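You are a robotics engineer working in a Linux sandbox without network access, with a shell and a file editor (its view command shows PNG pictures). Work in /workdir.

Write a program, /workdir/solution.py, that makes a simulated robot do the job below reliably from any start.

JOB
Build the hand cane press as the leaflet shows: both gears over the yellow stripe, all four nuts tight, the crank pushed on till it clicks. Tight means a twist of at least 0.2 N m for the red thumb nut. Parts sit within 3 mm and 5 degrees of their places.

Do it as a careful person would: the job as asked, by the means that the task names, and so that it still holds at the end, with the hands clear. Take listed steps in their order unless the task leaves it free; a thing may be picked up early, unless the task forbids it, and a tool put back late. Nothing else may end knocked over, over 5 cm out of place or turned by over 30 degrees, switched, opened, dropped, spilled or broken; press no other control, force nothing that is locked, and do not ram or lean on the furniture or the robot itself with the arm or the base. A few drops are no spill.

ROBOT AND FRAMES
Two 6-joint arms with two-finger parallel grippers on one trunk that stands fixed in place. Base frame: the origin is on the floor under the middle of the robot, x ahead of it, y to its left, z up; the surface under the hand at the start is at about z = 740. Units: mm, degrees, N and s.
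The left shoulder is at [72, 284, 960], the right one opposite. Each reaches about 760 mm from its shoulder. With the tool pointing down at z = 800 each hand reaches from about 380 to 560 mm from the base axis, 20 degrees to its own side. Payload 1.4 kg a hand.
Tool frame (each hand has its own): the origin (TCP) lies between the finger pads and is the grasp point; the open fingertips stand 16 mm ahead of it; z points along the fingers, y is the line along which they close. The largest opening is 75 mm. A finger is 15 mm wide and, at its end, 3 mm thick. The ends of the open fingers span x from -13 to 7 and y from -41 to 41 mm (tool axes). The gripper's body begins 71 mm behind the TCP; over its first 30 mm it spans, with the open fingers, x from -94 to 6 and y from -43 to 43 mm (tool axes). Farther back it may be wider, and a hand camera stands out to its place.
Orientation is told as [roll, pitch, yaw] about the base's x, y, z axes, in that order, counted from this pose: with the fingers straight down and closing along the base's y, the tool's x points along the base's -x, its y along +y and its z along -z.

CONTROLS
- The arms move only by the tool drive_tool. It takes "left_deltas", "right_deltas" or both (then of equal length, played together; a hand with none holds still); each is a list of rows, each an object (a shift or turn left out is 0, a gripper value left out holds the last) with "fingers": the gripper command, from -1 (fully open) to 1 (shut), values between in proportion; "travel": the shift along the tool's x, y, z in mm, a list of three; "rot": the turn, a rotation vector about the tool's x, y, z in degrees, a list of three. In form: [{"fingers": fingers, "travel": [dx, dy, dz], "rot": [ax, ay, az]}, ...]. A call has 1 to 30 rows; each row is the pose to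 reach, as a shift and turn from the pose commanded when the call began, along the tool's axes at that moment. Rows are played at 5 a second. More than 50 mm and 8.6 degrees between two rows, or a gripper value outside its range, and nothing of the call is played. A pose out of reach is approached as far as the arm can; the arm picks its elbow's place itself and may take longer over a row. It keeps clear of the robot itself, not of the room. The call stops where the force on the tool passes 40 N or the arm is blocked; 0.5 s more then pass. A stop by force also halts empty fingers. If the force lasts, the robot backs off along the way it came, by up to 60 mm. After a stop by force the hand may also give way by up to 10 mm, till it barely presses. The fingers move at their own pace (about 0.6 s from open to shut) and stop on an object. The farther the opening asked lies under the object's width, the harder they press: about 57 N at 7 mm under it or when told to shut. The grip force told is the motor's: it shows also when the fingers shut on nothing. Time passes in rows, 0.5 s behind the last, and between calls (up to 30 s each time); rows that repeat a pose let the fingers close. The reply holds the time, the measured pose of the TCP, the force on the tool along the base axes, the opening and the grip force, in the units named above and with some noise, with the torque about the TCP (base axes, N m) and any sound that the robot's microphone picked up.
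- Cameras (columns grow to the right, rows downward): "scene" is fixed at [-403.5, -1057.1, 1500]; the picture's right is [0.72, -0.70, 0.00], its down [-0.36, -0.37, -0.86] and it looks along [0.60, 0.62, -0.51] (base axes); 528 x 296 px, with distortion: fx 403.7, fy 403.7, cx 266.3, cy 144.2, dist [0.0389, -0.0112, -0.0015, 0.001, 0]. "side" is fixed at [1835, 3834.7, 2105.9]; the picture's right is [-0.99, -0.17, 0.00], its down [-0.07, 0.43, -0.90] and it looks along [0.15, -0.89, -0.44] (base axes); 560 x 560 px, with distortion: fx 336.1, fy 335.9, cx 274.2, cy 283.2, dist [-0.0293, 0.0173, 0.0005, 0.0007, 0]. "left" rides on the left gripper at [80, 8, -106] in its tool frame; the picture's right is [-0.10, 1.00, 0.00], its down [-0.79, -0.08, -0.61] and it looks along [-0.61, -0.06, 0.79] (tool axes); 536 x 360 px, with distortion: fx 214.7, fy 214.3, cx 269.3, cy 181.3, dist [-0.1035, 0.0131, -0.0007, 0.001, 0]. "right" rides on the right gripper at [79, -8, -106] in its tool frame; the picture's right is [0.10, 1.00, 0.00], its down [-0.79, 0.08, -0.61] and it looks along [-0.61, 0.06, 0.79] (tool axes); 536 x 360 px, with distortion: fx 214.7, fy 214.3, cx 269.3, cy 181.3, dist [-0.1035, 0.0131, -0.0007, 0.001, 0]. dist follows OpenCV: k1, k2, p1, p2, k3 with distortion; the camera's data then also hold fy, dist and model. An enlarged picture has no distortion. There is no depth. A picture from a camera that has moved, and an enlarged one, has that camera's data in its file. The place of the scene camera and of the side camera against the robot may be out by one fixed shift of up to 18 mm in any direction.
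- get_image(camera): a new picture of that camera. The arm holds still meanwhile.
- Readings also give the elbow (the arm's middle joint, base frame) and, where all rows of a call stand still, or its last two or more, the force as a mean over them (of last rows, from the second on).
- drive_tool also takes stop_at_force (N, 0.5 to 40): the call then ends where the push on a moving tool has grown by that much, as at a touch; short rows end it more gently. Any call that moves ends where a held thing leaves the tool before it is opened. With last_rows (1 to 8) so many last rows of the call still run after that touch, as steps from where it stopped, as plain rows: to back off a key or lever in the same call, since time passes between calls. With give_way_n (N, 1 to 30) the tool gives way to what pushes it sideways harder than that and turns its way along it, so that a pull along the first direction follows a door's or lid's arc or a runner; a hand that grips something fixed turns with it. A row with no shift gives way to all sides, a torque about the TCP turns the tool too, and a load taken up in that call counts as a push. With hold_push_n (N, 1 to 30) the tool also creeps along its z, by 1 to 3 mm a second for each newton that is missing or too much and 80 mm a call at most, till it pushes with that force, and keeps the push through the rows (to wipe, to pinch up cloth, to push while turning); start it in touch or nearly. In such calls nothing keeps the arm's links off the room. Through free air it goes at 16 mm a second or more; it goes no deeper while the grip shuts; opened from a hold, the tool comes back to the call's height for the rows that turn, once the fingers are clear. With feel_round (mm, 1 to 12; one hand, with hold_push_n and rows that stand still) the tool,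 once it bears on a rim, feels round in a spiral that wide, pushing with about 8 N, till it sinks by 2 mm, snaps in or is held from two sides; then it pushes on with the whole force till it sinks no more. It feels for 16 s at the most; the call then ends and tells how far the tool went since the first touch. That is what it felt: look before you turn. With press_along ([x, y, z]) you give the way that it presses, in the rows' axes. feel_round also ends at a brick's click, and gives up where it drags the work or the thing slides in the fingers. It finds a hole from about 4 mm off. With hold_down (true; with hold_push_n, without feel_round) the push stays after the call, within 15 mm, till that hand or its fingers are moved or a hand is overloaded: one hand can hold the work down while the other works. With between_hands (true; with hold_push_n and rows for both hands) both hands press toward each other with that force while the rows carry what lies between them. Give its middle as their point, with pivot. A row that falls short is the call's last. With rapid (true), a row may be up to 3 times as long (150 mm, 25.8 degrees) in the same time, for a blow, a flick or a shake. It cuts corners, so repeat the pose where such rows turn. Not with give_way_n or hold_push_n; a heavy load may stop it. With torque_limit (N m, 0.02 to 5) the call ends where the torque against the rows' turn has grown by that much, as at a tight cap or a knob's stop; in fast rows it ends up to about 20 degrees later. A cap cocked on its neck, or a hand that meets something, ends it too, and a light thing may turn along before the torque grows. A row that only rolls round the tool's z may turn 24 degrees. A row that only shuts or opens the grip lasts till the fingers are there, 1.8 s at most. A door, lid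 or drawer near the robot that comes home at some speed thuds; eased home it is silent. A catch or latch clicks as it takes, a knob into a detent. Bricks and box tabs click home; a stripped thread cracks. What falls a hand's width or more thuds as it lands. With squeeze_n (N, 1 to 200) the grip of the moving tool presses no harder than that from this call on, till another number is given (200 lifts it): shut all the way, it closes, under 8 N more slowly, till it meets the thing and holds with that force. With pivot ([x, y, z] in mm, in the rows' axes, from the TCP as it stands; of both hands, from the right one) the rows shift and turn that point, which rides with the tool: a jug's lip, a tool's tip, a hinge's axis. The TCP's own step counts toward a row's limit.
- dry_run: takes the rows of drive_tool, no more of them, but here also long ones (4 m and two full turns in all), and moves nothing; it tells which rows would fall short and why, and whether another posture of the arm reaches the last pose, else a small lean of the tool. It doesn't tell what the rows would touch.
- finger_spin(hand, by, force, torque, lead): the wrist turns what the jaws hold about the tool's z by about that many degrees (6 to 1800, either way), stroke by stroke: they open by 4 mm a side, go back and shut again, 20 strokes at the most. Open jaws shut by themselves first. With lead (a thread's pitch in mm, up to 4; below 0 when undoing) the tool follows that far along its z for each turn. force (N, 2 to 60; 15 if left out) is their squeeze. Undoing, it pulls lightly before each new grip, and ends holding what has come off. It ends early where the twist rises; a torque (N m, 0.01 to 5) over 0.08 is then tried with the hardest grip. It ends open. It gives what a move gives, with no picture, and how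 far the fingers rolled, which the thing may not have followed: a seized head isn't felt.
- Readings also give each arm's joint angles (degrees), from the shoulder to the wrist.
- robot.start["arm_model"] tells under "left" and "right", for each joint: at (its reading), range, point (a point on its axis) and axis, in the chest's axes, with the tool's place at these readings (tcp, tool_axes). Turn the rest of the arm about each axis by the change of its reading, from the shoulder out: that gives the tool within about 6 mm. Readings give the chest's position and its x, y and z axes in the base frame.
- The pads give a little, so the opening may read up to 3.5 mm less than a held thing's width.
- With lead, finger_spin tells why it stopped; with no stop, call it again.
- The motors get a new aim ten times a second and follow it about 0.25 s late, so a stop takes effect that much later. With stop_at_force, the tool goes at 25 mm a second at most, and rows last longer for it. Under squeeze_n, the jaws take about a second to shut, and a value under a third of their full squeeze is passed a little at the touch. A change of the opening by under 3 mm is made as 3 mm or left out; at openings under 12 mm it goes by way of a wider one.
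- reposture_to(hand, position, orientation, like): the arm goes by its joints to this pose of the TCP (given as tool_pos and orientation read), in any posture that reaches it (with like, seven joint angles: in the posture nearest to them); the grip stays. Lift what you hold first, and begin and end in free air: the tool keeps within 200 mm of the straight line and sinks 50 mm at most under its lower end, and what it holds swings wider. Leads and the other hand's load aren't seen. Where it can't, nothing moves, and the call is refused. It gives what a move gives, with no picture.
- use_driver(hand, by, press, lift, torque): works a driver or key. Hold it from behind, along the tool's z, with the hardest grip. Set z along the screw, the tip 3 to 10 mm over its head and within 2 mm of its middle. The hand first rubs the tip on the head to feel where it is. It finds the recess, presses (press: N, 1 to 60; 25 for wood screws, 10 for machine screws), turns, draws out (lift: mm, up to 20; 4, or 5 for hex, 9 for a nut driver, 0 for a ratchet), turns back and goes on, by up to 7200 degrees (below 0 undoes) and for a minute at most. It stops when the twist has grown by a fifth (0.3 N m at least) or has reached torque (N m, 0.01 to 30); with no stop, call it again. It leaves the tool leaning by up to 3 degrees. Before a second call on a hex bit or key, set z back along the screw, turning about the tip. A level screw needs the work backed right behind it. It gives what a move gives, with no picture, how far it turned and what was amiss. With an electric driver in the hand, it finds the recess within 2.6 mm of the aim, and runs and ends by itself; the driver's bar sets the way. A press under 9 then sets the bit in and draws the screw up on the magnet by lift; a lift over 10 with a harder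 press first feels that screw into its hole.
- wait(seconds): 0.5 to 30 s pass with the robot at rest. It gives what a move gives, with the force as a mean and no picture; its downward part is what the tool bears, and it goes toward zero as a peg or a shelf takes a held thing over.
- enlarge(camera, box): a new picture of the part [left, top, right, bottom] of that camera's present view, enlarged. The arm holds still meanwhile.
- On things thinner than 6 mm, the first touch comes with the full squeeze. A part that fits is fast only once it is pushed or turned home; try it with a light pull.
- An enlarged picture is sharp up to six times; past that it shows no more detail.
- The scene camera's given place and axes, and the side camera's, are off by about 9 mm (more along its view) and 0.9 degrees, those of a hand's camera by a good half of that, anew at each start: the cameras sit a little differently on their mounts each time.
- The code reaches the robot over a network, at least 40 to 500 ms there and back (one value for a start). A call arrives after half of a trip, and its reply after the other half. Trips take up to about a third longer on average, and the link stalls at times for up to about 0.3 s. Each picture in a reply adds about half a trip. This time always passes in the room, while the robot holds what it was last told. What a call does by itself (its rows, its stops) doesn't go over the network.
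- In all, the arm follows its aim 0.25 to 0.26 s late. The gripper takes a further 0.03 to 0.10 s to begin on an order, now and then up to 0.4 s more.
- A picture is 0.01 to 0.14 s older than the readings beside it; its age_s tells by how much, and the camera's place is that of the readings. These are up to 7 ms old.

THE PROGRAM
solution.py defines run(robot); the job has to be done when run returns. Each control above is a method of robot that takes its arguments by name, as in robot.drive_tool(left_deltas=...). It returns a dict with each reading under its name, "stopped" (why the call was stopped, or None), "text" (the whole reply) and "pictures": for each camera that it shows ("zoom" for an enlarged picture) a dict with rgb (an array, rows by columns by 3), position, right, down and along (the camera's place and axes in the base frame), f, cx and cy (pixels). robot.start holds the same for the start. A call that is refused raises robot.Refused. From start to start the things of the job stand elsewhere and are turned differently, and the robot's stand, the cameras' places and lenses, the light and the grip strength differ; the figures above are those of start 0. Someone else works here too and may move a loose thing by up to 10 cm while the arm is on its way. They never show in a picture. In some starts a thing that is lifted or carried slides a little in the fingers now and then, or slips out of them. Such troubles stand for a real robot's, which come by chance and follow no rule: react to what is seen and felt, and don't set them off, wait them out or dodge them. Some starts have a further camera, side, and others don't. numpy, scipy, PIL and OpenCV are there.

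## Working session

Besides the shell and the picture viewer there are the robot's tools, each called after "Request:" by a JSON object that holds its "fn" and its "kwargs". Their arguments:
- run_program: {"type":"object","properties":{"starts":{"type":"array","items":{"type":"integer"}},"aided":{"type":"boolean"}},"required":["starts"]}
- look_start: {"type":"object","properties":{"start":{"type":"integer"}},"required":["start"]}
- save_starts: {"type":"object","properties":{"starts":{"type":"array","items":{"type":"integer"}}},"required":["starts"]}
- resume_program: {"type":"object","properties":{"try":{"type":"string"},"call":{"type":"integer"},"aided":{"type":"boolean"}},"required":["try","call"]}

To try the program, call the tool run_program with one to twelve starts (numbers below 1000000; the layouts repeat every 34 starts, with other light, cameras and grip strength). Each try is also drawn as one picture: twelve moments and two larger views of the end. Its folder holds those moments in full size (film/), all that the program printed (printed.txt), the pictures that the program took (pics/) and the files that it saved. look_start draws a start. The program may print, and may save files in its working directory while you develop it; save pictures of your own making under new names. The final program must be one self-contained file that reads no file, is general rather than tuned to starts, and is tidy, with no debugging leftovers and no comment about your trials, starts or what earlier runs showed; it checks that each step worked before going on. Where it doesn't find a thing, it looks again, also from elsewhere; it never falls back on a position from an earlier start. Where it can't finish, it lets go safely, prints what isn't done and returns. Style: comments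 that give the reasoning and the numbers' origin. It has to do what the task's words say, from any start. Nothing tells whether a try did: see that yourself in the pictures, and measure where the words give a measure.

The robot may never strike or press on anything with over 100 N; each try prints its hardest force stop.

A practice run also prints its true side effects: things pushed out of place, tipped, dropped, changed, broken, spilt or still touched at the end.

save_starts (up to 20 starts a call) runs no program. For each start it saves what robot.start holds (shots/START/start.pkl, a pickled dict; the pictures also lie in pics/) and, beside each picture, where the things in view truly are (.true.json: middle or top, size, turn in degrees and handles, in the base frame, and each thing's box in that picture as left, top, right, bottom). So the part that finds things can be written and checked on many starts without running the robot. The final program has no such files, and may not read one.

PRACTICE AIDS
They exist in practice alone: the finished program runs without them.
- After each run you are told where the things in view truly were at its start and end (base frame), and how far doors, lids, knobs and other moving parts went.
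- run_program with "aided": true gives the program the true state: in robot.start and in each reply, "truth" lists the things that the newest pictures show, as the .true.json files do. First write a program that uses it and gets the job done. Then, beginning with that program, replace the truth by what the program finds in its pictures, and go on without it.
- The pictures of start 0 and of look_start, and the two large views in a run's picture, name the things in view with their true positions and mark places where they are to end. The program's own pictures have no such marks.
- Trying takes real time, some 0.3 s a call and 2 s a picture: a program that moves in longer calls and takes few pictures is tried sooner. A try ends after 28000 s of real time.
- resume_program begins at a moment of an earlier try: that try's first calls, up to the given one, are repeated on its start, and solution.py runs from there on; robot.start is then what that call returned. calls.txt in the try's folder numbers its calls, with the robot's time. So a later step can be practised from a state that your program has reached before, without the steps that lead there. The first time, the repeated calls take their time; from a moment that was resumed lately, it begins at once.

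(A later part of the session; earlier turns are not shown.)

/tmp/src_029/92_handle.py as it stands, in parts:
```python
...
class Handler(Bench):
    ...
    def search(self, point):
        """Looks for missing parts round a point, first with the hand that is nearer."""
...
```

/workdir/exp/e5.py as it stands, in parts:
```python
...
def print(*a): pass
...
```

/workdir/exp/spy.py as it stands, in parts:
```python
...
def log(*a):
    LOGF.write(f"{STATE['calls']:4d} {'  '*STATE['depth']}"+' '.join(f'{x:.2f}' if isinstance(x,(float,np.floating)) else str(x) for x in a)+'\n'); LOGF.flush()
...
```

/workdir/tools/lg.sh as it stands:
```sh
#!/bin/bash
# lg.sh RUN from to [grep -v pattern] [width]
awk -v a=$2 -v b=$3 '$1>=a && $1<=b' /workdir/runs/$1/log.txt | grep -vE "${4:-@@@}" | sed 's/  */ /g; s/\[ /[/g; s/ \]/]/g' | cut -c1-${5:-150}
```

View /workdir/view/a.png

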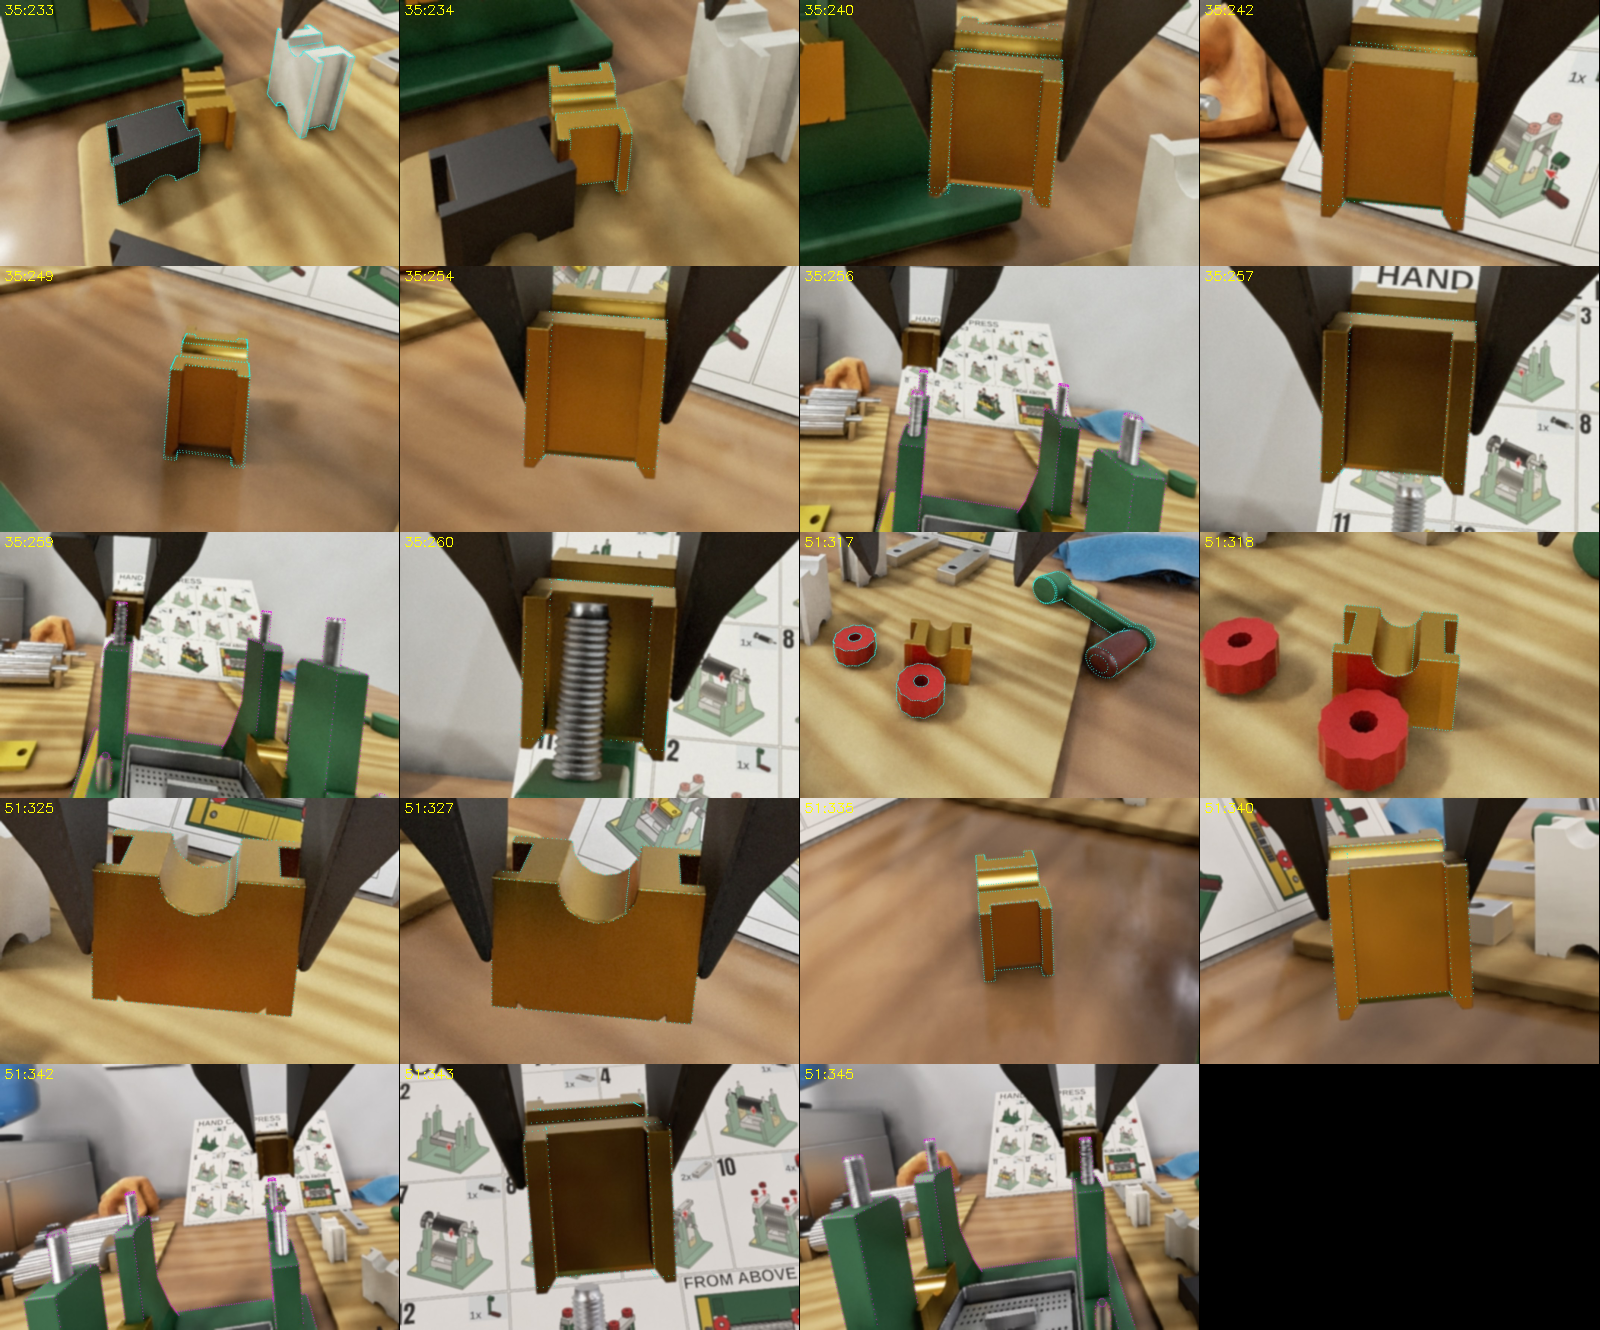

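```bash
cd /workdir && cat > tools/snags.py <<'E'
import sys,glob,re
for d in sorted(glob.glob(f'/workdir/runs/{sys.argv[1]}_*')):
    cur=None; last=''
    for l in open(d+'/log.txt'):
        w=l.split()
        if len(w)<3: continue
        if w[1]=='insert' and w[2]!='->': cur=dict(n=w[0],what=w[2][0]+' '+w[3].split('>')[0],ev=[])
        if cur is None: continue
        f=lambda s:[float(x) for x in re.findall(r'-?\d+\.?\d*',s)]
        if w[1]=='HELD' and w[2]=='line_up': cur['at']=f(l.split('line_up')[1])[:3]
        if w[2] in('glide','rattle','settle'):
            v=f(l.split(w[2])[1]); cur['z']=v[2]+v[5]
            if w[2]=='settle': cur['z0']=cur['z']
        if w[1]=='advance' and w[2]=='->':
            a=cur['at']; cur['ev'].append(f"({a[0]:.0f},{a[1]:.1f}){a[2]-cur['z0']+cur['z']:.0f}{'' if w[3]=='True' else '!'}")
        if w[1]=='MISHAP' or (w[1]=='insert' and w[2]=='->'):
            if sum('!' in e for e in cur['ev'])>=int(sys.argv[2]): print(d.split('start')[1],cur['n'],cur['what'],' '.join(cur['ev'])[:220],w[-1] if w[1]=='MISHAP' else '')
            cur=None
E
python3 tools/snags.py 029 2; python3 tools/snags.py 026 3
```

```text
35 254 r brass (-64,0.8)153! (-65,1.8)153! (-64,-1.5)152! (-65,-0.1)153! (-62,0.3)153! (-65,4.5)159! (-64,-4.2)153! (-64,0.4)153! (-67,2.0)160! (-62,-1.6)158! (-67,-2.8)153! (-62,3.3)159! (-65,6.3)154! (-63,-5.4)153! in
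35 484 l short (0,0.5)104 (0,0.5)98! (2,-1.0)99! (-2,-0.0)75 
35 1292 l feed (-0,-61.6)104! (1,-61.2)115! (-2,-60.7)102 
36 261 l short (-1,0.2)105 (-0,-0.6)98! (1,-0.6)99! (-1,0.2)96! (0,1.4)98! (0,-1.4)98! (4,-1.0)101! (-3,-0.6)92! (0,0.7)76 
36 856 r nut (-64,-29.8)188! (-67,-27.6)188! (-64,-31.8)185 
37 625 l nut (-63,29.7)190! (-65,32.3)189! (-65,27.2)183 
37 772 r nut (63,-30.2)189! (64,-31.7)188! (66,-28.3)188! (67,-31.4)183 
38 276 l short (0,0.1)105 (0,1.1)97! (2,-0.9)95! (-3,0.5)92! (1,1.2)95! (-0,-0.6)95! (4,-1.8)99! (-4,0.1)76 
38 430 l white (-65,-0.0)165! (-62,2.5)177! (-65,-2.8)164! (-66,0.1)177! (-63,-0.9)163! (-63,4.3)179! (-62,-3.6)163! (-64,-0.1)160! (-66,1.4)100 
39 134 l pan (1,1.8)157! (2,-0.4)157! (-1,-1.3)157! (-1,1.1)156! (0,-1.1)155! (4,-0.1)167! (-2,0.4)157! (-2,-2.0)165! (-0,2.3)167! fingers
39 257 l pan (-1,-0.7)154! (2,-1.7)154! (-1,-0.9)169! (-1,1.9)153! (1,0.5)153! (3,0.6)101 (20,54.9)86! fingers
39 406 l pan (0,-1.4)166! (2,0.2)104 (2,0.8)44 (3,1.7)32! (3,-0.1)31! (2,-0.3)32! (3,3.4)30 
39 677 l short (1,2.1)102 (0,0.1)80! (2,2.5)79! (-1,-1.2)76 
39 1251 r nut (-65,-28.5)190! (-66,-27.2)190! (-63,-30.7)185 
39 1526 l feed (2,-60.5)114! (2,-61.4)112! (1,-61.0)113! (1,-59.8)113! (1,-62.6)113! (1,-62.8)111! (-0,-60.3)122! (0,-59.7)122! (1,-58.5)113! (2,-62.9)119! (1,-59.2)118! (1,-63.2)112! (0,-63.3)110! (1,-59.9)123! in
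43 718 r nut (64,29.4)189! (63,28.0)189! (66,30.7)184 
44 94 l pan (-0,0.8)105 (0,-0.7)40 (0,0.0)33! (1,0.1)32! (-2,-1.2)33! (-1,1.9)32! (0,-2.3)28 
44 1014 r nut (-64,29.4)189! (-66,32.2)189! (-63,28.7)185 
44 1163 l feed (-1,-60.7)103! (2,-61.8)115! (-2,-60.8)102 
44 1279 r crank (109,-0.2)128! (109,-1.9)124! (109,-0.6)129 
51 115 l pan (0,0.9)163! (3,0.7)164! (-2,-0.8)105 (-0,0.2)40 (0,1.2)33! fingers
51 340 l brass (65,-0.2)148! (64,1.0)151! (64,-1.9)152! (63,0.6)152! (66,-0.9)159! (64,3.1)148! (64,-4.2)148! (64,-0.1)148! (61,1.2)148! (66,-2.6)166! (62,-0.6)148! (67,1.4)161! (64,6.0)163! (63,-5.7)151! in
51 920 r nut (64,30.8)188! (65,32.5)189! (64,27.6)183 
55 170 l strainer (0,1.1)58 (1,-0.6)41! (0,2.9)41! (0,-1.6)42! (-1,-0.7)33 (-1,-0.0)30 
11 538 r crank (110,0.1)126! (109,1.0)128! (108,-2.5)130! (109,0.5)131! (110,-0.2)129! (110,4.2)128! (108,-3.7)128 
11 708 r crank (109,-0.4)128! (110,2.5)131! (110,-1.4)128! (108,0.3)129 
13 117 l pan (1,-1.0)104 (0,0.2)43 (-0,0.5)32! (1,-1.4)35! (1,2.9)43! fingers
13 261 l strainer (-0,-0.1)61 (1,1.1)44! (-0,4.3)42! (-1,-2.3)43! (-1,-0.9)33 (-1,0.2)30 
15 361 r brass (-64,0.5)111! (-63,1.8)111! (-64,-1.9)110! (-65,0.3)111! (-62,0.7)110! (-65,4.6)111! (-64,-4.6)110! (-64,0.5)110! (-67,1.6)166! (-60,-1.9)110! (-66,-2.9)166! (-61,1.5)167! (-64,5.2)112! (-63,-6.0)160! in
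15 626 l brass (-64,-0.3)152! (-63,2.3)156! (-64,-1.4)151! (-65,-0.3)151! (-62,-0.7)157! (-65,3.6)156! (-65,-3.6)151! (-63,-0.4)151! (-67,2.5)157! (-61,-1.6)158! (-68,-1.3)151! (-62,0.6)157! (-64,6.9)160! (-64,-5.8)151! in
15 915 r white (64,0.6)104! (62,2.5)104! (64,-1.2)104! (62,-0.3)104! (64,-0.3)103! (64,3.5)105! (65,-3.8)104! (66,-0.1)104! (62,2.0)105! (66,-2.0)104! (62,-3.3)181! (66,3.1)104! (64,6.5)181! (65,-5.8)147! in
15 1232 l long (-6,0.5)156 (-4,5.0)132! (-3,2.9)132! (-5,3.2)131! (-4,5.0)132! (-4,-0.2)132! (-1,2.1)147! fingers
16 153 l strainer (-1,0.6)61 (-1,0.3)42! (0,0.8)42! (-1,-1.4)41! (-1,-0.0)35 (-1,-0.4)30 
16 870 r crank (109,0.1)128! (109,2.7)127! (109,-1.6)126! (109,0.5)130! (109,-1.0)127! (109,4.6)126! (110,-3.1)130 
7 161 l strainer (1,0.0)61 (-0,0.9)42! (0,2.6)41! (-1,-2.8)42! (-1,0.1)42! (2,-0.3)42! (1,4.8)43! (0,-4.5)42! (0,-0.9)34 (0,0.8)29 
```

```bash
cd /workdir && cat > tools/placestat.py <<'E'
import sys,glob,re,numpy as np
f=lambda s:[float(x) for x in re.findall(r'-?\d+\.?\d*',s)]
for name,key in (('pan','juice'),('strainer','pulp')):
  for d in sorted(sum([glob.glob(f'/workdir/runs/{r}_*') for r in sys.argv[1:]],[])):
    L=open(d+'/log.txt').read().split('\n'); out=None; on=False
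    for l in L:
        w=l.split()
        if len(w)<3: continue
        if w[1]=='insert' and w[2]!='->': cur=w[3].split('>')[0]
        if w[1]=='HELD' and w[2]=='insert' and cur==name: held=f(l.split('insert')[1])[:6]
        if w[1]=='check_place' and w[2]!='->': on=w[3].startswith(name); out=[] if on else out
        if on and w[1]=='best':
            v=f(l.split(name)[1]); out.append(f'[{v[0]:.2f} {v[1]:.2f}: {-v[3]:.1f},{v[2]:.1f},{v[4]:.1f} yaw{v[7]:.1f}]')
        if w[1]=='check_place' and w[2]=='->': on=False
    t=[re.search(key+r'\[(.*?)\]',l).group(1) for l in L if 'TRUTH' in l and key+'[' in l]
    if out is not None and t: print(name,d.split('start')[1],'truth',t[0],t[-1],'held',held[:3],*out[:3])
E
python3 tools/placestat.py 029 026 | cut -c1-190
```

```text
pan 11 truth 0,-2,28 -1,-2,28 held [-0.5, -0.6, 28.3] [0.81 0.40: -1.9,-2.9,0.6 yaw-0.1] [0.82 0.36: -1.4,-2.1,-0.5 yaw-0.1]
pan 13 truth -1,-1,28 -2,-1,28 held [1.5, -0.4, 30.6] [0.73 0.37: -1.9,-0.8,0.0 yaw0.1]
pan 14 truth -1,-2,28 -1,-1,28 held [0.5, 1.4, 29.3] [0.80 0.37: -2.2,-1.9,0.5 yaw0.2] [0.83 0.40: -1.8,-1.9,-0.1 yaw0.5]
pan 16 truth -1,-2,28 -1,1,28 held [1.7, -1.5, 28.1] [0.77 0.40: -2.4,-2.7,0.5 yaw-0.4] [0.79 0.38: -1.0,-1.6,-0.5 yaw0.4]
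pan 18 truth -1,-1,28 -2,-1,28 held [-0.5, -1.2, 28.0] [0.79 0.41: -2.4,-2.6,0.5 yaw0.0] [0.82 0.39: -1.2,-1.6,-0.3 yaw0.9]
pan 19 truth -1,-2,28 1,-1,28 held [0.4, 0.9, 30.4] [0.85 0.40: -2.8,-2.2,0.5 yaw-0.4] [0.83 0.38: -1.4,-1.6,-0.2 yaw0.8]
pan 6 truth 0,3,31 -2,0,28 held [3.0, 1.7, 31.1] [0.85 0.50: -2.1,1.1,4.4 yaw0.1] [0.81 0.38: -0.3,2.1,2.5 yaw0.6] [0.85 0.70: 1.4,1.7,3.7 yaw-0.0]
pan 7 truth 0,-2,28 -1,0,28 held [0.8, 0.6, 30.6] [0.79 0.37: -1.6,-2.3,0.0 yaw-0.1]
pan 8 truth -2,-2,28 0,-1,28 held [0.5, -0.1, 31.2] [0.83 0.40: -2.7,-2.0,0.5 yaw-0.0] [0.83 0.39: -1.7,-1.8,-0.3 yaw0.5]
pan 35 truth 0,-1,28 0,-1,28 held [1.4, 0.4, 31.5] [0.83 0.40: -2.2,-2.0,1.6 yaw-0.4] [0.83 0.40: -0.8,-1.6,0.1 yaw0.1]
pan 36 truth 0,-1,28 1,-1,28 held [0.9, 1.0, 31.5] [0.83 0.36: -1.1,-2.2,0.1 yaw-0.1]
pan 37 truth 0,0,28 1,-1,28 held [0.2, -1.0, 28.7] [0.83 0.40: -2.3,-1.9,1.7 yaw-0.1] [0.85 0.38: -0.9,-1.1,0.1 yaw0.6]
pan 38 truth 0,-1,28 0,-1,28 held [0.2, -1.3, 28.1] [0.80 0.42: -1.9,-1.8,1.3 yaw0.0] [0.81 0.40: -0.3,-1.7,-0.3 yaw0.6]
pan 39 truth 0,3,31 2,0,28 held [3.3, 2.9, 29.4] [0.79 0.33: 0.1,1.2,1.5 yaw-0.1]
pan 43 truth 0,-2,28 -2,-2,28 held [1.6, 0.2, 30.0] [0.81 0.37: -0.7,-2.4,0.3 yaw0.1]
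pan 44 truth 0,-1,28 -2,-1,28 held [0.1, -1.3, 28.5] [0.83 0.41: -1.8,-2.6,0.8 yaw-0.4] [0.83 0.38: -0.8,-2.1,-0.2 yaw0.3]
pan 46 truth -1,-2,28 -1,-1,28 held [-0.7, -1.1, 29.1] [0.77 0.36: -1.9,-1.6,-0.4 yaw0.1]
pan 51 truth 0,-1,28 0,0,28 held [0.5, 0.6, 28.9] [0.82 0.40: -2.5,-1.8,1.3 yaw0.6] [0.81 0.34: -1.5,-1.4,-1.0 yaw0.6]
pan 55 truth -1,-2,28 -1,-1,28 held [-0.5, -0.3, 27.7] [0.82 0.39: -2.6,-3.0,0.5 yaw0.0] [0.84 0.36: -1.4,-1.6,-1.3 yaw0.6]
strainer 11 truth 1,-3,29 0,-3,29 held [0.2, -0.2, 28.0] [0.88 0.59: 0.3,-2.0,-1.9 yaw0.1]
strainer 13 truth -3,-2,29 -3,-2,29 held [0.5, -0.1, 30.2] [0.89 0.50: -2.8,-1.2,-1.3 yaw0.5] [0.80 0.36: -1.3,0.5,-1.3 yaw0.8]
strainer 14 truth -1,-2,29 -1,-2,29 held [-0.3, 0.1, 29.8] [0.88 0.57: -0.5,-1.5,-1.0 yaw0.7]
strainer 15 truth -5,-8,25 -5,-8,25 held [0.5, 2.3, 31.4] [0.45 0.57: -0.5,-1.3,0.9 yaw0.1] [0.59 0.60: -1.4,-2.0,8.7 yaw0.4] [0.38 0.51: 0.4,0.2,-1.4 yaw0.6]
strainer 16 truth -1,-1,29 -1,-1,29 held [1.7, 1.2, 30.3] [0.82 0.59: -1.5,-0.4,-1.2 yaw0.1]
strainer 18 truth -1,-2,29 -1,-2,29 held [0.5, 0.8, 30.4] [0.71 0.56: -0.6,1.5,-0.5 yaw0.2]
strainer 19 truth 0,-3,29 0,-3,29 held [-0.2, 1.3, 30.3] [0.90 0.58: -0.8,-2.0,-1.9 yaw0.0] [0.86 0.38: 0.5,-0.7,-1.5 yaw0.1]
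strainer 6 truth -2,-2,29 -2,-2,29 held [0.9, 0.7, 29.6] [0.89 0.50: -2.4,-1.2,-1.4 yaw0.2] [0.87 0.31: -0.5,-0.8,-1.6 yaw-0.2]
strainer 7 truth 0,-1,29 -1,-1,29 held [-0.3, 1.2, 29.4] [0.87 0.59: -1.0,-0.8,-1.1 yaw0.6]
strainer 8 truth -1,-2,29 0,-2,29 held [-0.2, 0.1, 28.9] [0.88 0.58: -0.6,-1.8,-1.2 yaw-0.1]
strainer 35 truth 0,-2,29 -1,-2,29 held [0.1, 0.2, 30.0] [0.89 0.59: -0.3,-2.0,-1.3 yaw0.3]
strainer 36 truth 1,-2,29 1,-2,29 held [0.0, 1.1, 29.2] [0.89 0.59: 0.3,-1.5,-1.5 yaw-0.3]
strainer 37 truth 2,-3,29 2,-2,29 held [0.4, 1.3, 30.5] [0.90 0.59: 0.9,-2.3,-1.3 yaw-0.4]
strainer 38 truth -1,-1,29 -2,-1,29 held [-0.3, 0.0, 30.9] [0.88 0.59: -2.0,-0.8,-1.1 yaw0.4]
strainer 39 truth 1,-2,29 1,-2,29 held [1.4, 0.3, 29.6] [0.88 0.59: 0.8,-2.1,-1.0 yaw0.1]
strainer 43 truth -2,-2,29 -2,-2,29 held [0.3, 0.5, 30.1] [0.89 0.59: -1.6,-1.4,-1.0 yaw0.6]
strainer 44 truth 0,1,29 0,1,29 held [0.9, 1.4, 30.1] [0.88 0.55: -0.3,1.4,-1.7 yaw0.4]
strainer 46 truth 1,-1,29 1,-1,29 held [1.1, 1.7, 31.3] [0.89 0.57: 0.4,-0.7,-1.2 yaw0.9]
strainer 51 truth -2,-1,29 -2,-1,29 held [-0.8, -0.2, 28.9] [0.89 0.57: -1.8,-0.7,-0.8 yaw0.9]
strainer 55 truth -1,-2,29 -1,-1,29 held [-0.2, 0.4, 29.6] [0.88 0.59: -1.1,-1.1,-1.6 yaw0.1]
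```

```bash
cd /workdir && for s in 35 36 43; do grep -n "check_place\|best crank\|MISHAP\|heard" runs/029_start$s/log.txt | tail -11 | cut -d: -f2- | cut -c1-130; done; tools/lg.sh 029_start38 1404 1514 "fit \[|play|check_hold|TRUTH|sight|best|line_up [lr]|line_up ->|advance [lr]|settle|arch" 130 | grep -A22 "insert ->" | head -60
```

```text
1337           best crank 0.81 0.52 [-1.  -0.6  0.2 -0.  -0.2 -0.2]
1340         best crank 0.84 0.52 [-0.1  0.1  0.  -0.1  0.2  0.1]
1344           best crank 0.80 0.52 [ 0.2  0.2 -0.4 -0.2  0.1 -0.2]
1354       !! drive_tool None heard: snap
1358   check_place right crank>[ 86.    0.  126.5]
1360     best crank 0.74 0.69 [-1.3  2.2  2.2  1.   0.9 -0.9]
1363     best crank 0.77 1.00 [-1.  -0.7  3.  -1.1  0.9 -0.2]
1366     best crank 0.46 0.96 [-1.3 -1.3 -0.2 -0.3  0.9 -1.1]
1366     best crank 0.36 0.94 [ 0.2 -0.9  4.8  0.   1.7  2.3]
1369     best crank 0.77 1.00 [-1.3 -0.7  3.4 -0.7  0.8 -0.1]
1377   check_place -> None
1180       !! drive_tool None heard: snap
1184   check_place right crank>[ 86.    0.  126.5]
1186     best crank 0.36 0.96 [ 0.5  1.4 -0.   0.2 -0.4 -1.7]
1186     best crank 0.46 0.95 [-0.6  2.7  6.2  5.8 -7.  -1.8]
1189     best crank 0.32 1.00 [-1.3  1.4  1.4  2.6 -1.2 -1.9]
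1189     best crank 0.33 1.00 [-0.5  0.4  3.6  1.4 -2.2 -1.3]
1192     best crank 0.21 0.96 [ 0.2  0.4 -1.2  0.4 -2.  -1.7]
1192     best crank 0.17 0.95 [-0.3  0.1 11.4  0.5  1.6 -2.1]
1195     best crank 0.38 1.00 [-0.4  1.1  3.8 -1.1  2.1 -2.2]
1195     best crank 0.42 1.00 [-0.7  0.4 -1.  -5.  -1.1 -1.4]
1203   check_place -> None
1224       !! drive_tool None heard: snap
1228   check_place right crank>[ 86.    0.  126.5]
1230     best crank 0.39 0.87 [ 0.9 -4.  -1.2  1.2 -3.3  1.3]
1230     best crank 0.31 0.72 [ 0.2 -1.1  7.8  2.7 -6.4 -4.1]
1233     best crank 0.43 1.00 [-1.6  1.   4.2 -0.8  4.  -1.8]
1233     best crank 0.37 0.99 [-2.2 -0.8  1.  -1.9 -5.8 -3. ]
1236     best crank 0.17 0.95 [ 0.7  1.7 -1.5 -0.2 -2.2  0.1]
1236     best crank 0.28 0.94 [-0.   4.8  8.5  2.   0.8  0.8]
1239     best crank 0.36 1.00 [-0.6  1.1  3.1 -1.7  2.7 -0.6]
1239     best crank 0.34 1.00 [-0.4  0.4 -1.2 -3.7 -1.4 -1.8]
1247   check_place -> None
1448 insert -> T[442.9 28.1 740.3]
1448 HELD insert [97.8 1.9 125.8] [90.2 -0.4 -0.3] F [-1.9 -2.2 -1.7]
1448 push_on right crank>[86. 0. 126.5] T[442.9 28.1 740.3]
1449 right rattle [444.1 -86. 872.5] miss [1.2 -6.7 -0.2 -0.4 0.1 -0.2] F [-2.9 -8.8 -3.1] open 24.80
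1450 right rattle [444.1 -86. 872.5] miss [1.3 -5.2 -0.2 -0.5 -0.2 0.] F [-0.6 -10.7 -2.] open 24.80
1451 right rattle [444.1 -86. 872.5] miss [0.4 -4. 0. -0.5 -0.3 0.1] F [0.4 -14.2 -1.7] open 24.80
1452 right rattle [444.1 -86. 872.5] miss [1.5 -1.3 -0.2 -0.3 -0.9 0.2] F [1.2 -17.5 -0.6] open 24.80
1453 right rattle [444.1 -86. 872.5] miss [1. -0. -0.1 -0.2 -1.1 0.8] F [-5.1 -21.1 -4.3] open 24.80
1454 right rattle [444.1 -86. 872.5] miss [1.1 1.8 -0.5 0. -1.5 1.1] F [-2.3 -24.3 -2.8] open 24.80
1455 right rattle [444.1 -86. 872.5] miss [-4. 13.5 -1.9 0.7 -1. 2.] F [6.1 -21. -4.6] open 25.10
1456 right rattle [444.1 -86. 872.5] miss [-4.5 14.8 -2. 0.8 -0.6 1.9] F [6.3 -24.8 -3.7] open 25.10
1457 right rattle [444.1 -86. 872.5] miss [-5.3 16.3 -2.4 1.2 -0.4 2.2] F [-0.6 -28.6 -5.8] open 25.10
1457 MISHAP the crank did not click
1457 HELD push_on [72.5 -6.2 124.9] [90.4 2.6 0.8] F [-0.6 -28.6 -5.8]
1457 empty_hands
1459 put_down right T[409.4 -246.1 760.7]
1462 right glide [419.9 -259.1 770.] miss [-2.6 -1. 1. -0.2 0.1 -0.] F [4.6 -1.3 -0.3] open 25.10
1463 right glide [419.9 -259.1 764.] miss [-2.9 -1.7 6.1 -0.1 0.3 0.] F [-7.6 -1. 4.7] open 25.10
1463 let_go right
1465 right grip 36.80 -> 37.00 0.1 moved [0.2 0.1 0. -0.1 -0.1 0.]
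1465 let_go -> None
1466 right glide [419.8 -259.2 827.] miss [0.1 -0.4 2.7 0. -0.3 -0.1] F [3.6 0.3 -2.2] open 37.00
1466 put_down -> None
--
1485 insert -> T[441.7 30.9 740.2]
1485 HELD insert [96.4 -1.3 126.6] [89.4 -0.4 -0.1] F [2.8 -1.3 -1.8]
1485 push_on right crank>[86. 0. 126.5] T[441.7 30.9 740.2]
1486 right rattle [443.5 -82.4 877.5] miss [-2.3 7.4 0.4 1.4 0.1 0.7] F [-0.1 -2.7 -2.7] open 24.80
1487 right rattle [443.5 -82.4 877.5] miss [-2.8 8.7 0.8 1.6 0.2 0.8] F [-1.3 -7.4 -3.5] open 24.80
1488 right rattle [443.5 -82.4 877.5] miss [-3.3 9.9 1. 1.8 0.3 0.9] F [-5.3 -10.3 -3.3] open 24.80
1489 right rattle [443.5 -82.4 877.5] miss [-3.5 11.3 1.5 1.9 0.3 1.2] F [-1.7 -14.4 -1.6] open 24.80
1490 right rattle [443.5 -82.4 877.5] miss [-4.3 12.7 2.3 2.2 0.1 1.1] F [1.6 -17.5 -2.9] open 24.80
1491 !! drive_tool None heard: snap
1491 right rattle [443.5 -82.4 877.5] miss [-4.5 14.7 2. 2.4 -0.1 1.4] F [3.2 -20.5 -2.5] open 24.80
1492 right rattle [443.5 -82.4 877.5] miss [-4.6 14.8 2.2 2.4 -0.1 1.4] F [5.8 -20.5 -3.3] open 24.80
1492 push_on -> None
1492 HELD push_on [73.8 -5. 130.] [90.1 3. -0.7] F [5.8 -20.5 -3.3]
1492 let_go right 3
1494 right grip 32.80 -> 32.90 0.1 moved [0.3 2.4 0.8 0.3 -0.3 0.2]
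1494 let_go -> None
1495 put_in -> (right,crank>[86. 0. 126.5])
1495 check_place right crank>[86. 0. 126.5]
1506 undo crank>[86. 0. 126.5]
1506 undo -> crank@[115.5 35.4 126.5]
1506 overview left [443.6 31.6 740.] 0
1509 overview -> .
1509 note_parts (.)
```

```bash
cd /workdir; wc -l src/*; cat src/95_job.py
```

```text
    11 src/00_head.py
    88 src/10_geom.py
   142 src/20_shape.py
    95 src/30_kin.py
   107 src/40_models.py
   235 src/50_vision.py
   256 src/60_hand.py
    64 src/70_kinds.py
   255 src/75_find.py
   139 src/80_grips.py
   219 src/85_plan.py
   207 src/90_bench.py
   267 src/92_handle.py
   351 src/95_job.py
  2436 total
# ----------------------------------------------------------------------------
# Building the press
# ----------------------------------------------------------------------------
PITCH = 1.25         # of the studs' thread (M8)
LOOSE_NUT = 8.5      # a nut slips down to this height above its seat before the thread begins
TIGHT = 0.45         # N m: the 0.2 that is asked, up to 0.2 that the wrist's friction adds to the reading, and a margin
# Where to try again after a snag, in mm along the camera's line of sight, which it judges worst, and across it.
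PECKS = ((0, 0), (2, 0), (-2, 0), (0, 1.5), (0, -1.5), (4, 0), (-4, 0), (0, 0), (2, 3), (-2, -3), (-2, 3), (2, -3), (6, 0), (-6, 0))


class Builder(Handler):
    def __init__(self, robot):
        super().__init__(robot)
        self.steps, self.frame_moved, self.doubts = leaflet(), False, []

    def end_costs(self, kind, press=None):
        """For each side, what each grip on a kind of part costs for fitting it in any of its open places."""
        places = [place for step in self.steps for place in step if place.kind is kind and place.part is None]
        return {side: np.min([self.world.place_costs(side, place, self.world.press if press is None else press)[0]
                              for place in places], axis=0) for side in self.hands}

    def fetch(self, places):
        """Gets a part into a hand, in a grip that suits one of the places.

        Returns the hand, that place and how far above it the hand must let go.
        """
        world, kind = self.world, places[0].kind
        plans = {side: np.array([world.place_costs(side, place, world.press) for place in places]) for side in self.hands}
        ends = {side: plan[:, 0].min(0) for side, plan in plans.items()}
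        if min(cost.min() for cost in ends.values()) == np.inf:
            raise Unfinished(f'neither hand can reach the place of the {kind.name}')
        for _ in range(10):
            loose = [p for p in world.parts if p.kind is kind and not p.fitted]
            if not loose:
                if not self.note_parts(self.tour()) and not self.note_parts(self.tour(25, 260)):
                    break
                continue
            later = {side: ends[side].min(1) + kind.grip_costs for side in ends}
            direct = {(p, side): (world.pick_costs(side, p, later[side])[0].min(1) + later[side]).min() for p in loose for side in ends}
            part, side = min(direct, key=direct.get)
            # A second grip after a stop on the way is better than one poor grip.
            if direct[part, side] > 15 and any(self.move(p, ends, worth=direct[part, side] - 2) for p in loose):
                continue
            if direct[part, side] < np.inf:
                grip = self.take(part, side, ends[side])
                if grip:
                    costs, drops = plans[side][:, :, grip[0], grip[1]].T
                    return self.hands[side], places[costs.argmin()], drops[costs.argmin()]
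            elif not any(self.unblock(p, self.end_costs) for p in loose):
                world.parts.remove(part)      # it may have been mistaken
                self.search(part.middle)
        raise Unfinished(f'no {kind.name} could be taken up')

    def sight(self, hand, press, mm=5):
        """Where the frame is seen from here, which is all that counts. It is expected within so many mm."""
        picture = hand.look(apply(press, FRAME.corners), 5)
        if hand.part:
            picture.screens.append((hand.part.kind.shape, hand.tool @ hand.held, 1.5))
            if picture.shows(apply(press, FRAME.points[FRAME.sharp][::10])).mean() < 0.05:
                return press      # a roller may hide it all
        T, score = self.fit_frame(picture, press, mm, (14, 9, 6, 4, 3))
        if score < self.FRAME_MET:
            turned = np.array([press @ turn('z', a) for a in range(-24, 25, 4)])
            for start in guesses(picture, FRAME, 'green', turned, 0.5, 3, 0.04):
                other, rival = self.fit_frame(picture, self.fit_frame(picture, start, 20, (24, 16, 10))[0], 5, (9, 6, 4, 3))
                if rival > score + 0.04:
                    T, score = other, rival
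        moved = gap(self.world.press, T)
        if score < 0.42 or norm(moved[:2]) > 25 or abs(moved[5]) > 6:
            self.frame_moved = True
            raise Mishap('the frame is not where it was')
        return T

    def line_up(self, hand, T, press):
        """Brings the held part to pose T (press axes) by sight. Returns the frame as seen."""
        for _ in range(4):
            press = self.sight(hand, press, 2.5)
            if not self.check_hold(hand, press) and hand.opening < 4:
                raise Mishap('the fingers are empty')
            tool = press @ T @ inv(hand.held)
            step = gap(hand.tool, tool)
            near = norm(step[:3]) < 5 and norm(step[3:]) < 2.5
            if not near:
                hand.glide(tool, 10)
            hand.settle(tool, 1.2, 1 + 2 * near)
            if near:
                break
        return press

    def advance(self, hand, start, end):
        """Takes the held part from one pose to another, in stages so short that a snag does no harm."""
        way = unit(end[:3, 3] - start[:3, 3])
        for T in line(start, end, 11, 6):
            hand.glide(T @ inv(hand.held), 4)
            for force in (2, 4, None):
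                if gap(hand.tool @ hand.held, T)[:3] @ way < 3.5:
                    break
                if force is None:
                    return False
                hand.rattle(T @ inv(hand.held), force * way)
        return True

    def check_way(self, hand, place):
        """How far above its place the part must be let go, as it lies in the fingers now."""
        cost, drop = self.world.place_costs(hand.side, place, self.world.press, hand)
        if cost == np.inf:
            raise Mishap(f'the {place.kind.name} has slid too far in the fingers')
        return drop.item()

    def insert(self, hand, place, drop):
        """Brings the held part along its way. Returns the frame as last seen."""
        world, kind = self.world, place.kind
        if not self.travel(hand, joints(hand.side, world.press @ place.way[0] @ inv(hand.held))):
            raise Mishap('the arm was stopped on its way')
        press = self.sight(hand, world.press)
        self.check_hold(hand, press)
        drop = max(drop, self.check_way(hand, place))
        # A nut slips 6 mm on to its stud before the thread begins; the crank's catch is some way down its socket.
        corners = [*place.way, {NUT: shift(z=LOOSE_NUT - 1), CRANK: shift(x=9)}.get(kind, shift(z=drop)) @ place.pose]
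        for k, (here, there) in enumerate(zip(corners, corners[1:])):
            hand.retreat.append(press @ here @ inv(hand.held))
            if k < min(place.stations):
                hand.glide(press @ there @ inv(hand.held), 8)
                continue
            way = unit(there[:3, 3] - here[:3, 3])
            across = unit(np.cross(way, (inv(press) @ hand.tool @ hand.mount)[:3, 3] - here[:3, 3]))
            for peck in PECKS:
                aside = pose(np.dot(peck, [np.cross(way, across), across]))
                press = self.line_up(hand, aside @ here, press)
                if self.advance(hand, press @ aside @ here, press @ aside @ there):
                    break
                if kind in BLOCKS and gap(press @ place.pose, hand.tool @ hand.held)[2] < place.drop + 3:
                    break      # it is well between the posts; the hand has come down on them
                hand.glide(press @ here @ inv(hand.held), 8)
                self.check_way(hand, place)
            else:
                raise Mishap(f'the {kind.name} would not go in')
        return press

    def bed(self, hand, place, press):
        """Presses the held part down lightly and rocks it sideways, so that it finds the bottom of its seat."""
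        tool, swing = press @ place.pose @ inv(hand.held), 0 if place.kind is STRAINER else 4      # no seat centres the strainer
        hand.weight, hand.push = 0.0, -3 * UP
        rocks = [nudge(tool, np.r_[swing * k * press[:3, 1], 0, 0, 0]) for k in (0, 1, 1, -1, -1, 0.5, -0.5, 0)]
        hand.play([q + k * swing / 4 * SHAKE for q, k in zip(joints(hand.side, np.array(rocks)), FADING)])

    def push_on(self, hand, place, press):
        """Pushes the crank along the shaft, harder each time, till it clicks."""
        tool = press @ shift(x=3) @ place.pose @ inv(hand.held)
        for force in range(6, 39, 4):
            hand.rattle(tool, -force * press[:3, 0], (0, 1.5, -1.5, 1.5, -1.5, 0))
            if hand.clicked:
                return hand.rattle(tool, -force * press[:3, 0], (0, 1, -1, 0))      # to be sure that it is quite home
        raise Mishap('the crank did not click')

    def put_in(self, places):
        """Fetches a part, puts it in one of the places and leaves it there. Returns the hand and that place."""
        hand, place, drop = self.fetch(places)
        part, kind, hand.clicked = hand.part, place.kind, False
        press = self.insert(hand, place, drop)
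        if kind is CRANK:
            self.push_on(hand, place, press)
        elif kind in BLOCKS:      # pushed outward, they leave the rollers 2 mm of room at each end instead of none
            hand.rattle(press @ shift(z=drop and gap(press @ place.pose, hand.tool @ hand.held)[2]) @ place.pose @ inv(hand.held),
                        1.5 * np.sign(place.pose[0, 3]) * press[:3, 0])
        elif kind is not NUT:
            self.bed(hand, place, press)
        self.let_go(hand, 3)
        part.fitted, part.pose, place.part = True, place.pose, part
        if kind is CRANK:
            hand.retreat = [hand.tool @ shift(z=-50)]
        else:
            hand.retreat = [T for T in hand.retreat if T[2, 3] > hand.tool[2, 3] + 20] + [lifted(hand.tool, 20)]
        hand.back_out()
        return hand, place

    def undo(self, place, T=None):
        """Counts a place as empty again. Its part is loose at T (press axes), or lost."""
        part, place.part = place.part, None
        if T is None:
            self.world.parts.remove(part)
        else:
            part.fitted, part.pose = False, self.world.press @ T
        return part

    def check_place(self, hand, place):
        """Looks whether a part sits in its place, from other sides too if it is hidden or seems not to."""
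        world, kind, astray = self.world, place.kind, []
        middle = apply(world.press @ place.pose, kind.shape.middle)
        front = np.degrees(np.arctan2(world.press[1, 1], world.press[0, 1]))
        for view in (None, (45, 45), (0, 35), (75, 50)):
            q = view and self.viewpoint(hand, middle, 230, front - view[0] * hand.side, view[1], 0, 22)
            if view and (q is None or not self.travel(hand, q, WIDEST)):
                continue
            press = self.sight(hand, world.press)
            picture, screens = hand.look(apply(press @ place.pose, kind.shape.probes), 15), world.screens(place.part, press)
            score, share, T = best_fit(picture, kind, [press @ place.pose], springs(2.5, 2.5), 4, screens)
            if score < FAIR_FIT:      # it may hang higher up
                score, share, T = best_fit(picture, kind, [press @ shift(z=z) @ place.pose for z in (5, 10, 16)], springs(3, 5), 4, screens)
            if score > FAIR_FIT and share > 0.25:
                off = gap(place.pose, inv(press) @ T)
                if norm(off[:3]) < 2.8 and norm(off[3:]) < 4.5:
                    return
                astray.append(inv(press) @ T)
        if len(astray) > 1 and norm(astray[0][:3, 3] - astray[-1][:3, 3]) < 3:
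            self.undo(place, astray[-1])
            raise Mishap(f'the {kind.name} sits askew')
        # If it doesn't lie beside the press either, it can only be in there.
        part = self.undo(place)
        if self.search(world.press[:3, 3]):
            raise Mishap(f'the {kind.name} has fallen out')
        world.parts.append(part)
        place.part = part
        self.doubts.append(kind.name)

    # -- nuts --------------------------------------------------------------------
    def nut_height(self, hand, place, press, heights):
        """How far a nut is seen above its seat, near one of these heights; None if it doesn't show on its stud."""
        starts = [press @ shift(z=z) @ place.pose for z in heights]
        picture = hand.look(np.vstack([apply(T, NUT.shape.probes) for T in starts]), 10)
        score, _, T = best_fit(picture, NUT, starts, springs((0.8, 0.8, 4), 2), 4)
        return gap(place.pose, inv(press) @ T)[2] if score > FAIR_FIT else None

    def tighten(self, hand, path, stud):
        """Turns a seated nut slowly with a hard grip, then by small steps; False if it still turns on."""
        hand.grip(0, 45)
        if hand.play(path, torque_limit=0.3):
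            return False
        # The wrist yields about 6 degrees for each N m. Only at rest is the reading sure.
        for lead in np.arange(3, 6, 0.25):
            hand.play([joints(hand.side, stud @ turn('z', -lead) @ inv(stud) @ hand.tool)] * 3)
            if hand.reading('ft_torque')[2] > TIGHT:
                return True
        return False

    def screw_down(self, place):
        """Runs a nut down stroke by stroke, with the hand and tilt that give the longest stroke, and tightens it."""
        world = self.world
        options = [(world.strokes(side, place, grip), side, grip, tilt) for side in self.hands for tilt in range(-40, 41, 5)
                   for grip, _, _ in [next(pinches((0, 0, 3), Y_AXIS, -UP, 26, [tilt], [9]))]]
        spans, side, grip, _ = max(options, key=lambda option: min(option[0].max(), 200) - abs(option[3]))
        hand, span = self.hands[side], min(spans.max(), 200)
        if span < 30:
            raise Unfinished('neither hand can turn a nut')
        first = 5 * (spans.argmax() + (spans.max() - span) // 10)
        seen = [world.press] * 2      # the frame as it shows from the two ends of the stroke

        def aims(start, end, pace, z):
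            """From one share of the stroke to another, at so many degrees a row and z above the seat."""
            shares = np.linspace(start, end, int(abs(end - start) * span / pace) + 2)
            return list(joints(side, np.array([nudge(seen[0], s * gap(*seen)) @ shift(z=max(z, 0)) @ place.pose
                                               @ turn('z', -first - s * span) for s in shares]) @ grip))

        if not self.travel(hand, aims(1, 1, 20, 35)[0], 42):
            raise Mishap('the arm was stopped on its way')
        seen[:] = [self.sight(hand, world.press)] * 2
        hand.play(hand.led(aims(1, 0, 8, 35)))
        seen[0] = self.sight(hand, seen[0])
        height, free = self.nut_height(hand, place, seen[0], (LOOSE_NUT, 4.5, 1)), True
        if height is None:
            height = LOOSE_NUT
        hand.glide(forward(side, aims(0, 0, 20, height)[0]), 8)
        try:
            for n in range(int(14 * 360 / span)):      # it takes 7 turns
                if n % 4 == 0 or height < 2.5 or not free:
                    seen[0] = self.sight(hand, seen[0], 2.5)
                    height = self.nut_height(hand, place, seen[0], [height]) or height
                    hand.play(aims(0, 0, 20, height))
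                seated, near = height < 3 and not free, height < 1.2 + PITCH * span / 360
                # A light grip would slip before it strained the thread.
                hand.grip(0, 18)
                if not 22.5 < hand.opening < 28:
                    hand.grip(42)
                    if self.nut_height(hand, place, seen[0], (LOOSE_NUT, 4.5, 1)) is None:
                        self.undo(place)
                    raise Mishap('the fingers missed the nut on its stud')
                hand.push = -2 * UP * (n < 2)      # till the thread has caught
                path = aims(0, 1, 5 if near else 14, height)
                if seated and self.tighten(hand, aims(0, min(0.5, 50 / span), 1.7, height), seen[0] @ place.pose):
                    return
                free = seated or hand.play(path, torque_limit=0.15 if near else 0.3, rapid=not near)
                turned = np.argmin(norm(np.array(path) - hand.q)) / (len(path) - 1)
                height, hand.push = height - PITCH * turned * span / 360, np.zeros(3)
                if n < 2 or seated:
                    hand.relax()
                hand.grip(42)
                if n == 0 and free:
                    seen[1] = self.sight(hand, seen[1], 2.5)
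                back = aims(turned, 0, 20, height)
                hand.play(back + back[-1:], rapid=True)
            raise Mishap('a nut does not get tight')
        finally:
            hand.relax()
            hand.grip(42)
            hand.glide(shift(z=30) @ hand.tool, 10)

    # -- the whole job -------------------------------------------------------------
    def fit_one(self, places):
        """Fits one more part of a step, or finishes the one that is in its place already."""
        begun = [(self.hands[-1], place) for place in places if place.part and not place.done]
        hand, place = begun[0] if begun else self.put_in([place for place in places if not place.part])
        if place.kind is NUT:
            self.screw_down(place)
        else:
            self.check_place(hand, place)
        place.done = True

    def attempt(self, step, *arguments):
        """Does a step; after a mishap, gets the hands clear and empty and tries again."""
        for _ in range(7):
            try:
                self.empty_hands()
                if self.frame_moved:
                    self.review_frame()
                    self.frame_moved = False
                    self.draw_near(self.end_costs, 45)
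                return step(*arguments)
            except (Mishap, self.robot.Refused) as mishap:
                trouble = str(mishap)
        raise Unfinished(trouble)

    def left_to_do(self):
        return [step[0].kind.name for step in self.steps for _ in range(step[0].kind.count - sum(place.done for place in step))]

    def build(self):
        self.get_bearings()
        self.survey()
        self.attempt(self.draw_near, self.end_costs)
        for step in self.steps:
            for _ in range(step[0].kind.count):
                self.attempt(self.fit_one, step)

    def stand_clear(self):
        """Leaves the hands empty and drawn in, high above the table."""
        for _ in range(2):
            with contextlib.suppress(Mishap, Unfinished, self.robot.Refused):
                self.empty_hands()
        for hand in self.hands.values():
            with contextlib.suppress(Mishap, self.robot.Refused):
                self.arch(hand, folded(hand.side, 20))


def run(robot):
    builder = Builder(robot)
    try:
        builder.build()
    except (Unfinished, Mishap, robot.Refused) as trouble:
        print(f'Stopped, as {trouble}. Not done: {", ".join(builder.left_to_do())}.')
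    builder.stand_clear()
    if builder.doubts:
        print(f'Put in, but not clearly seen in place: {", ".join(builder.doubts)}.')
```

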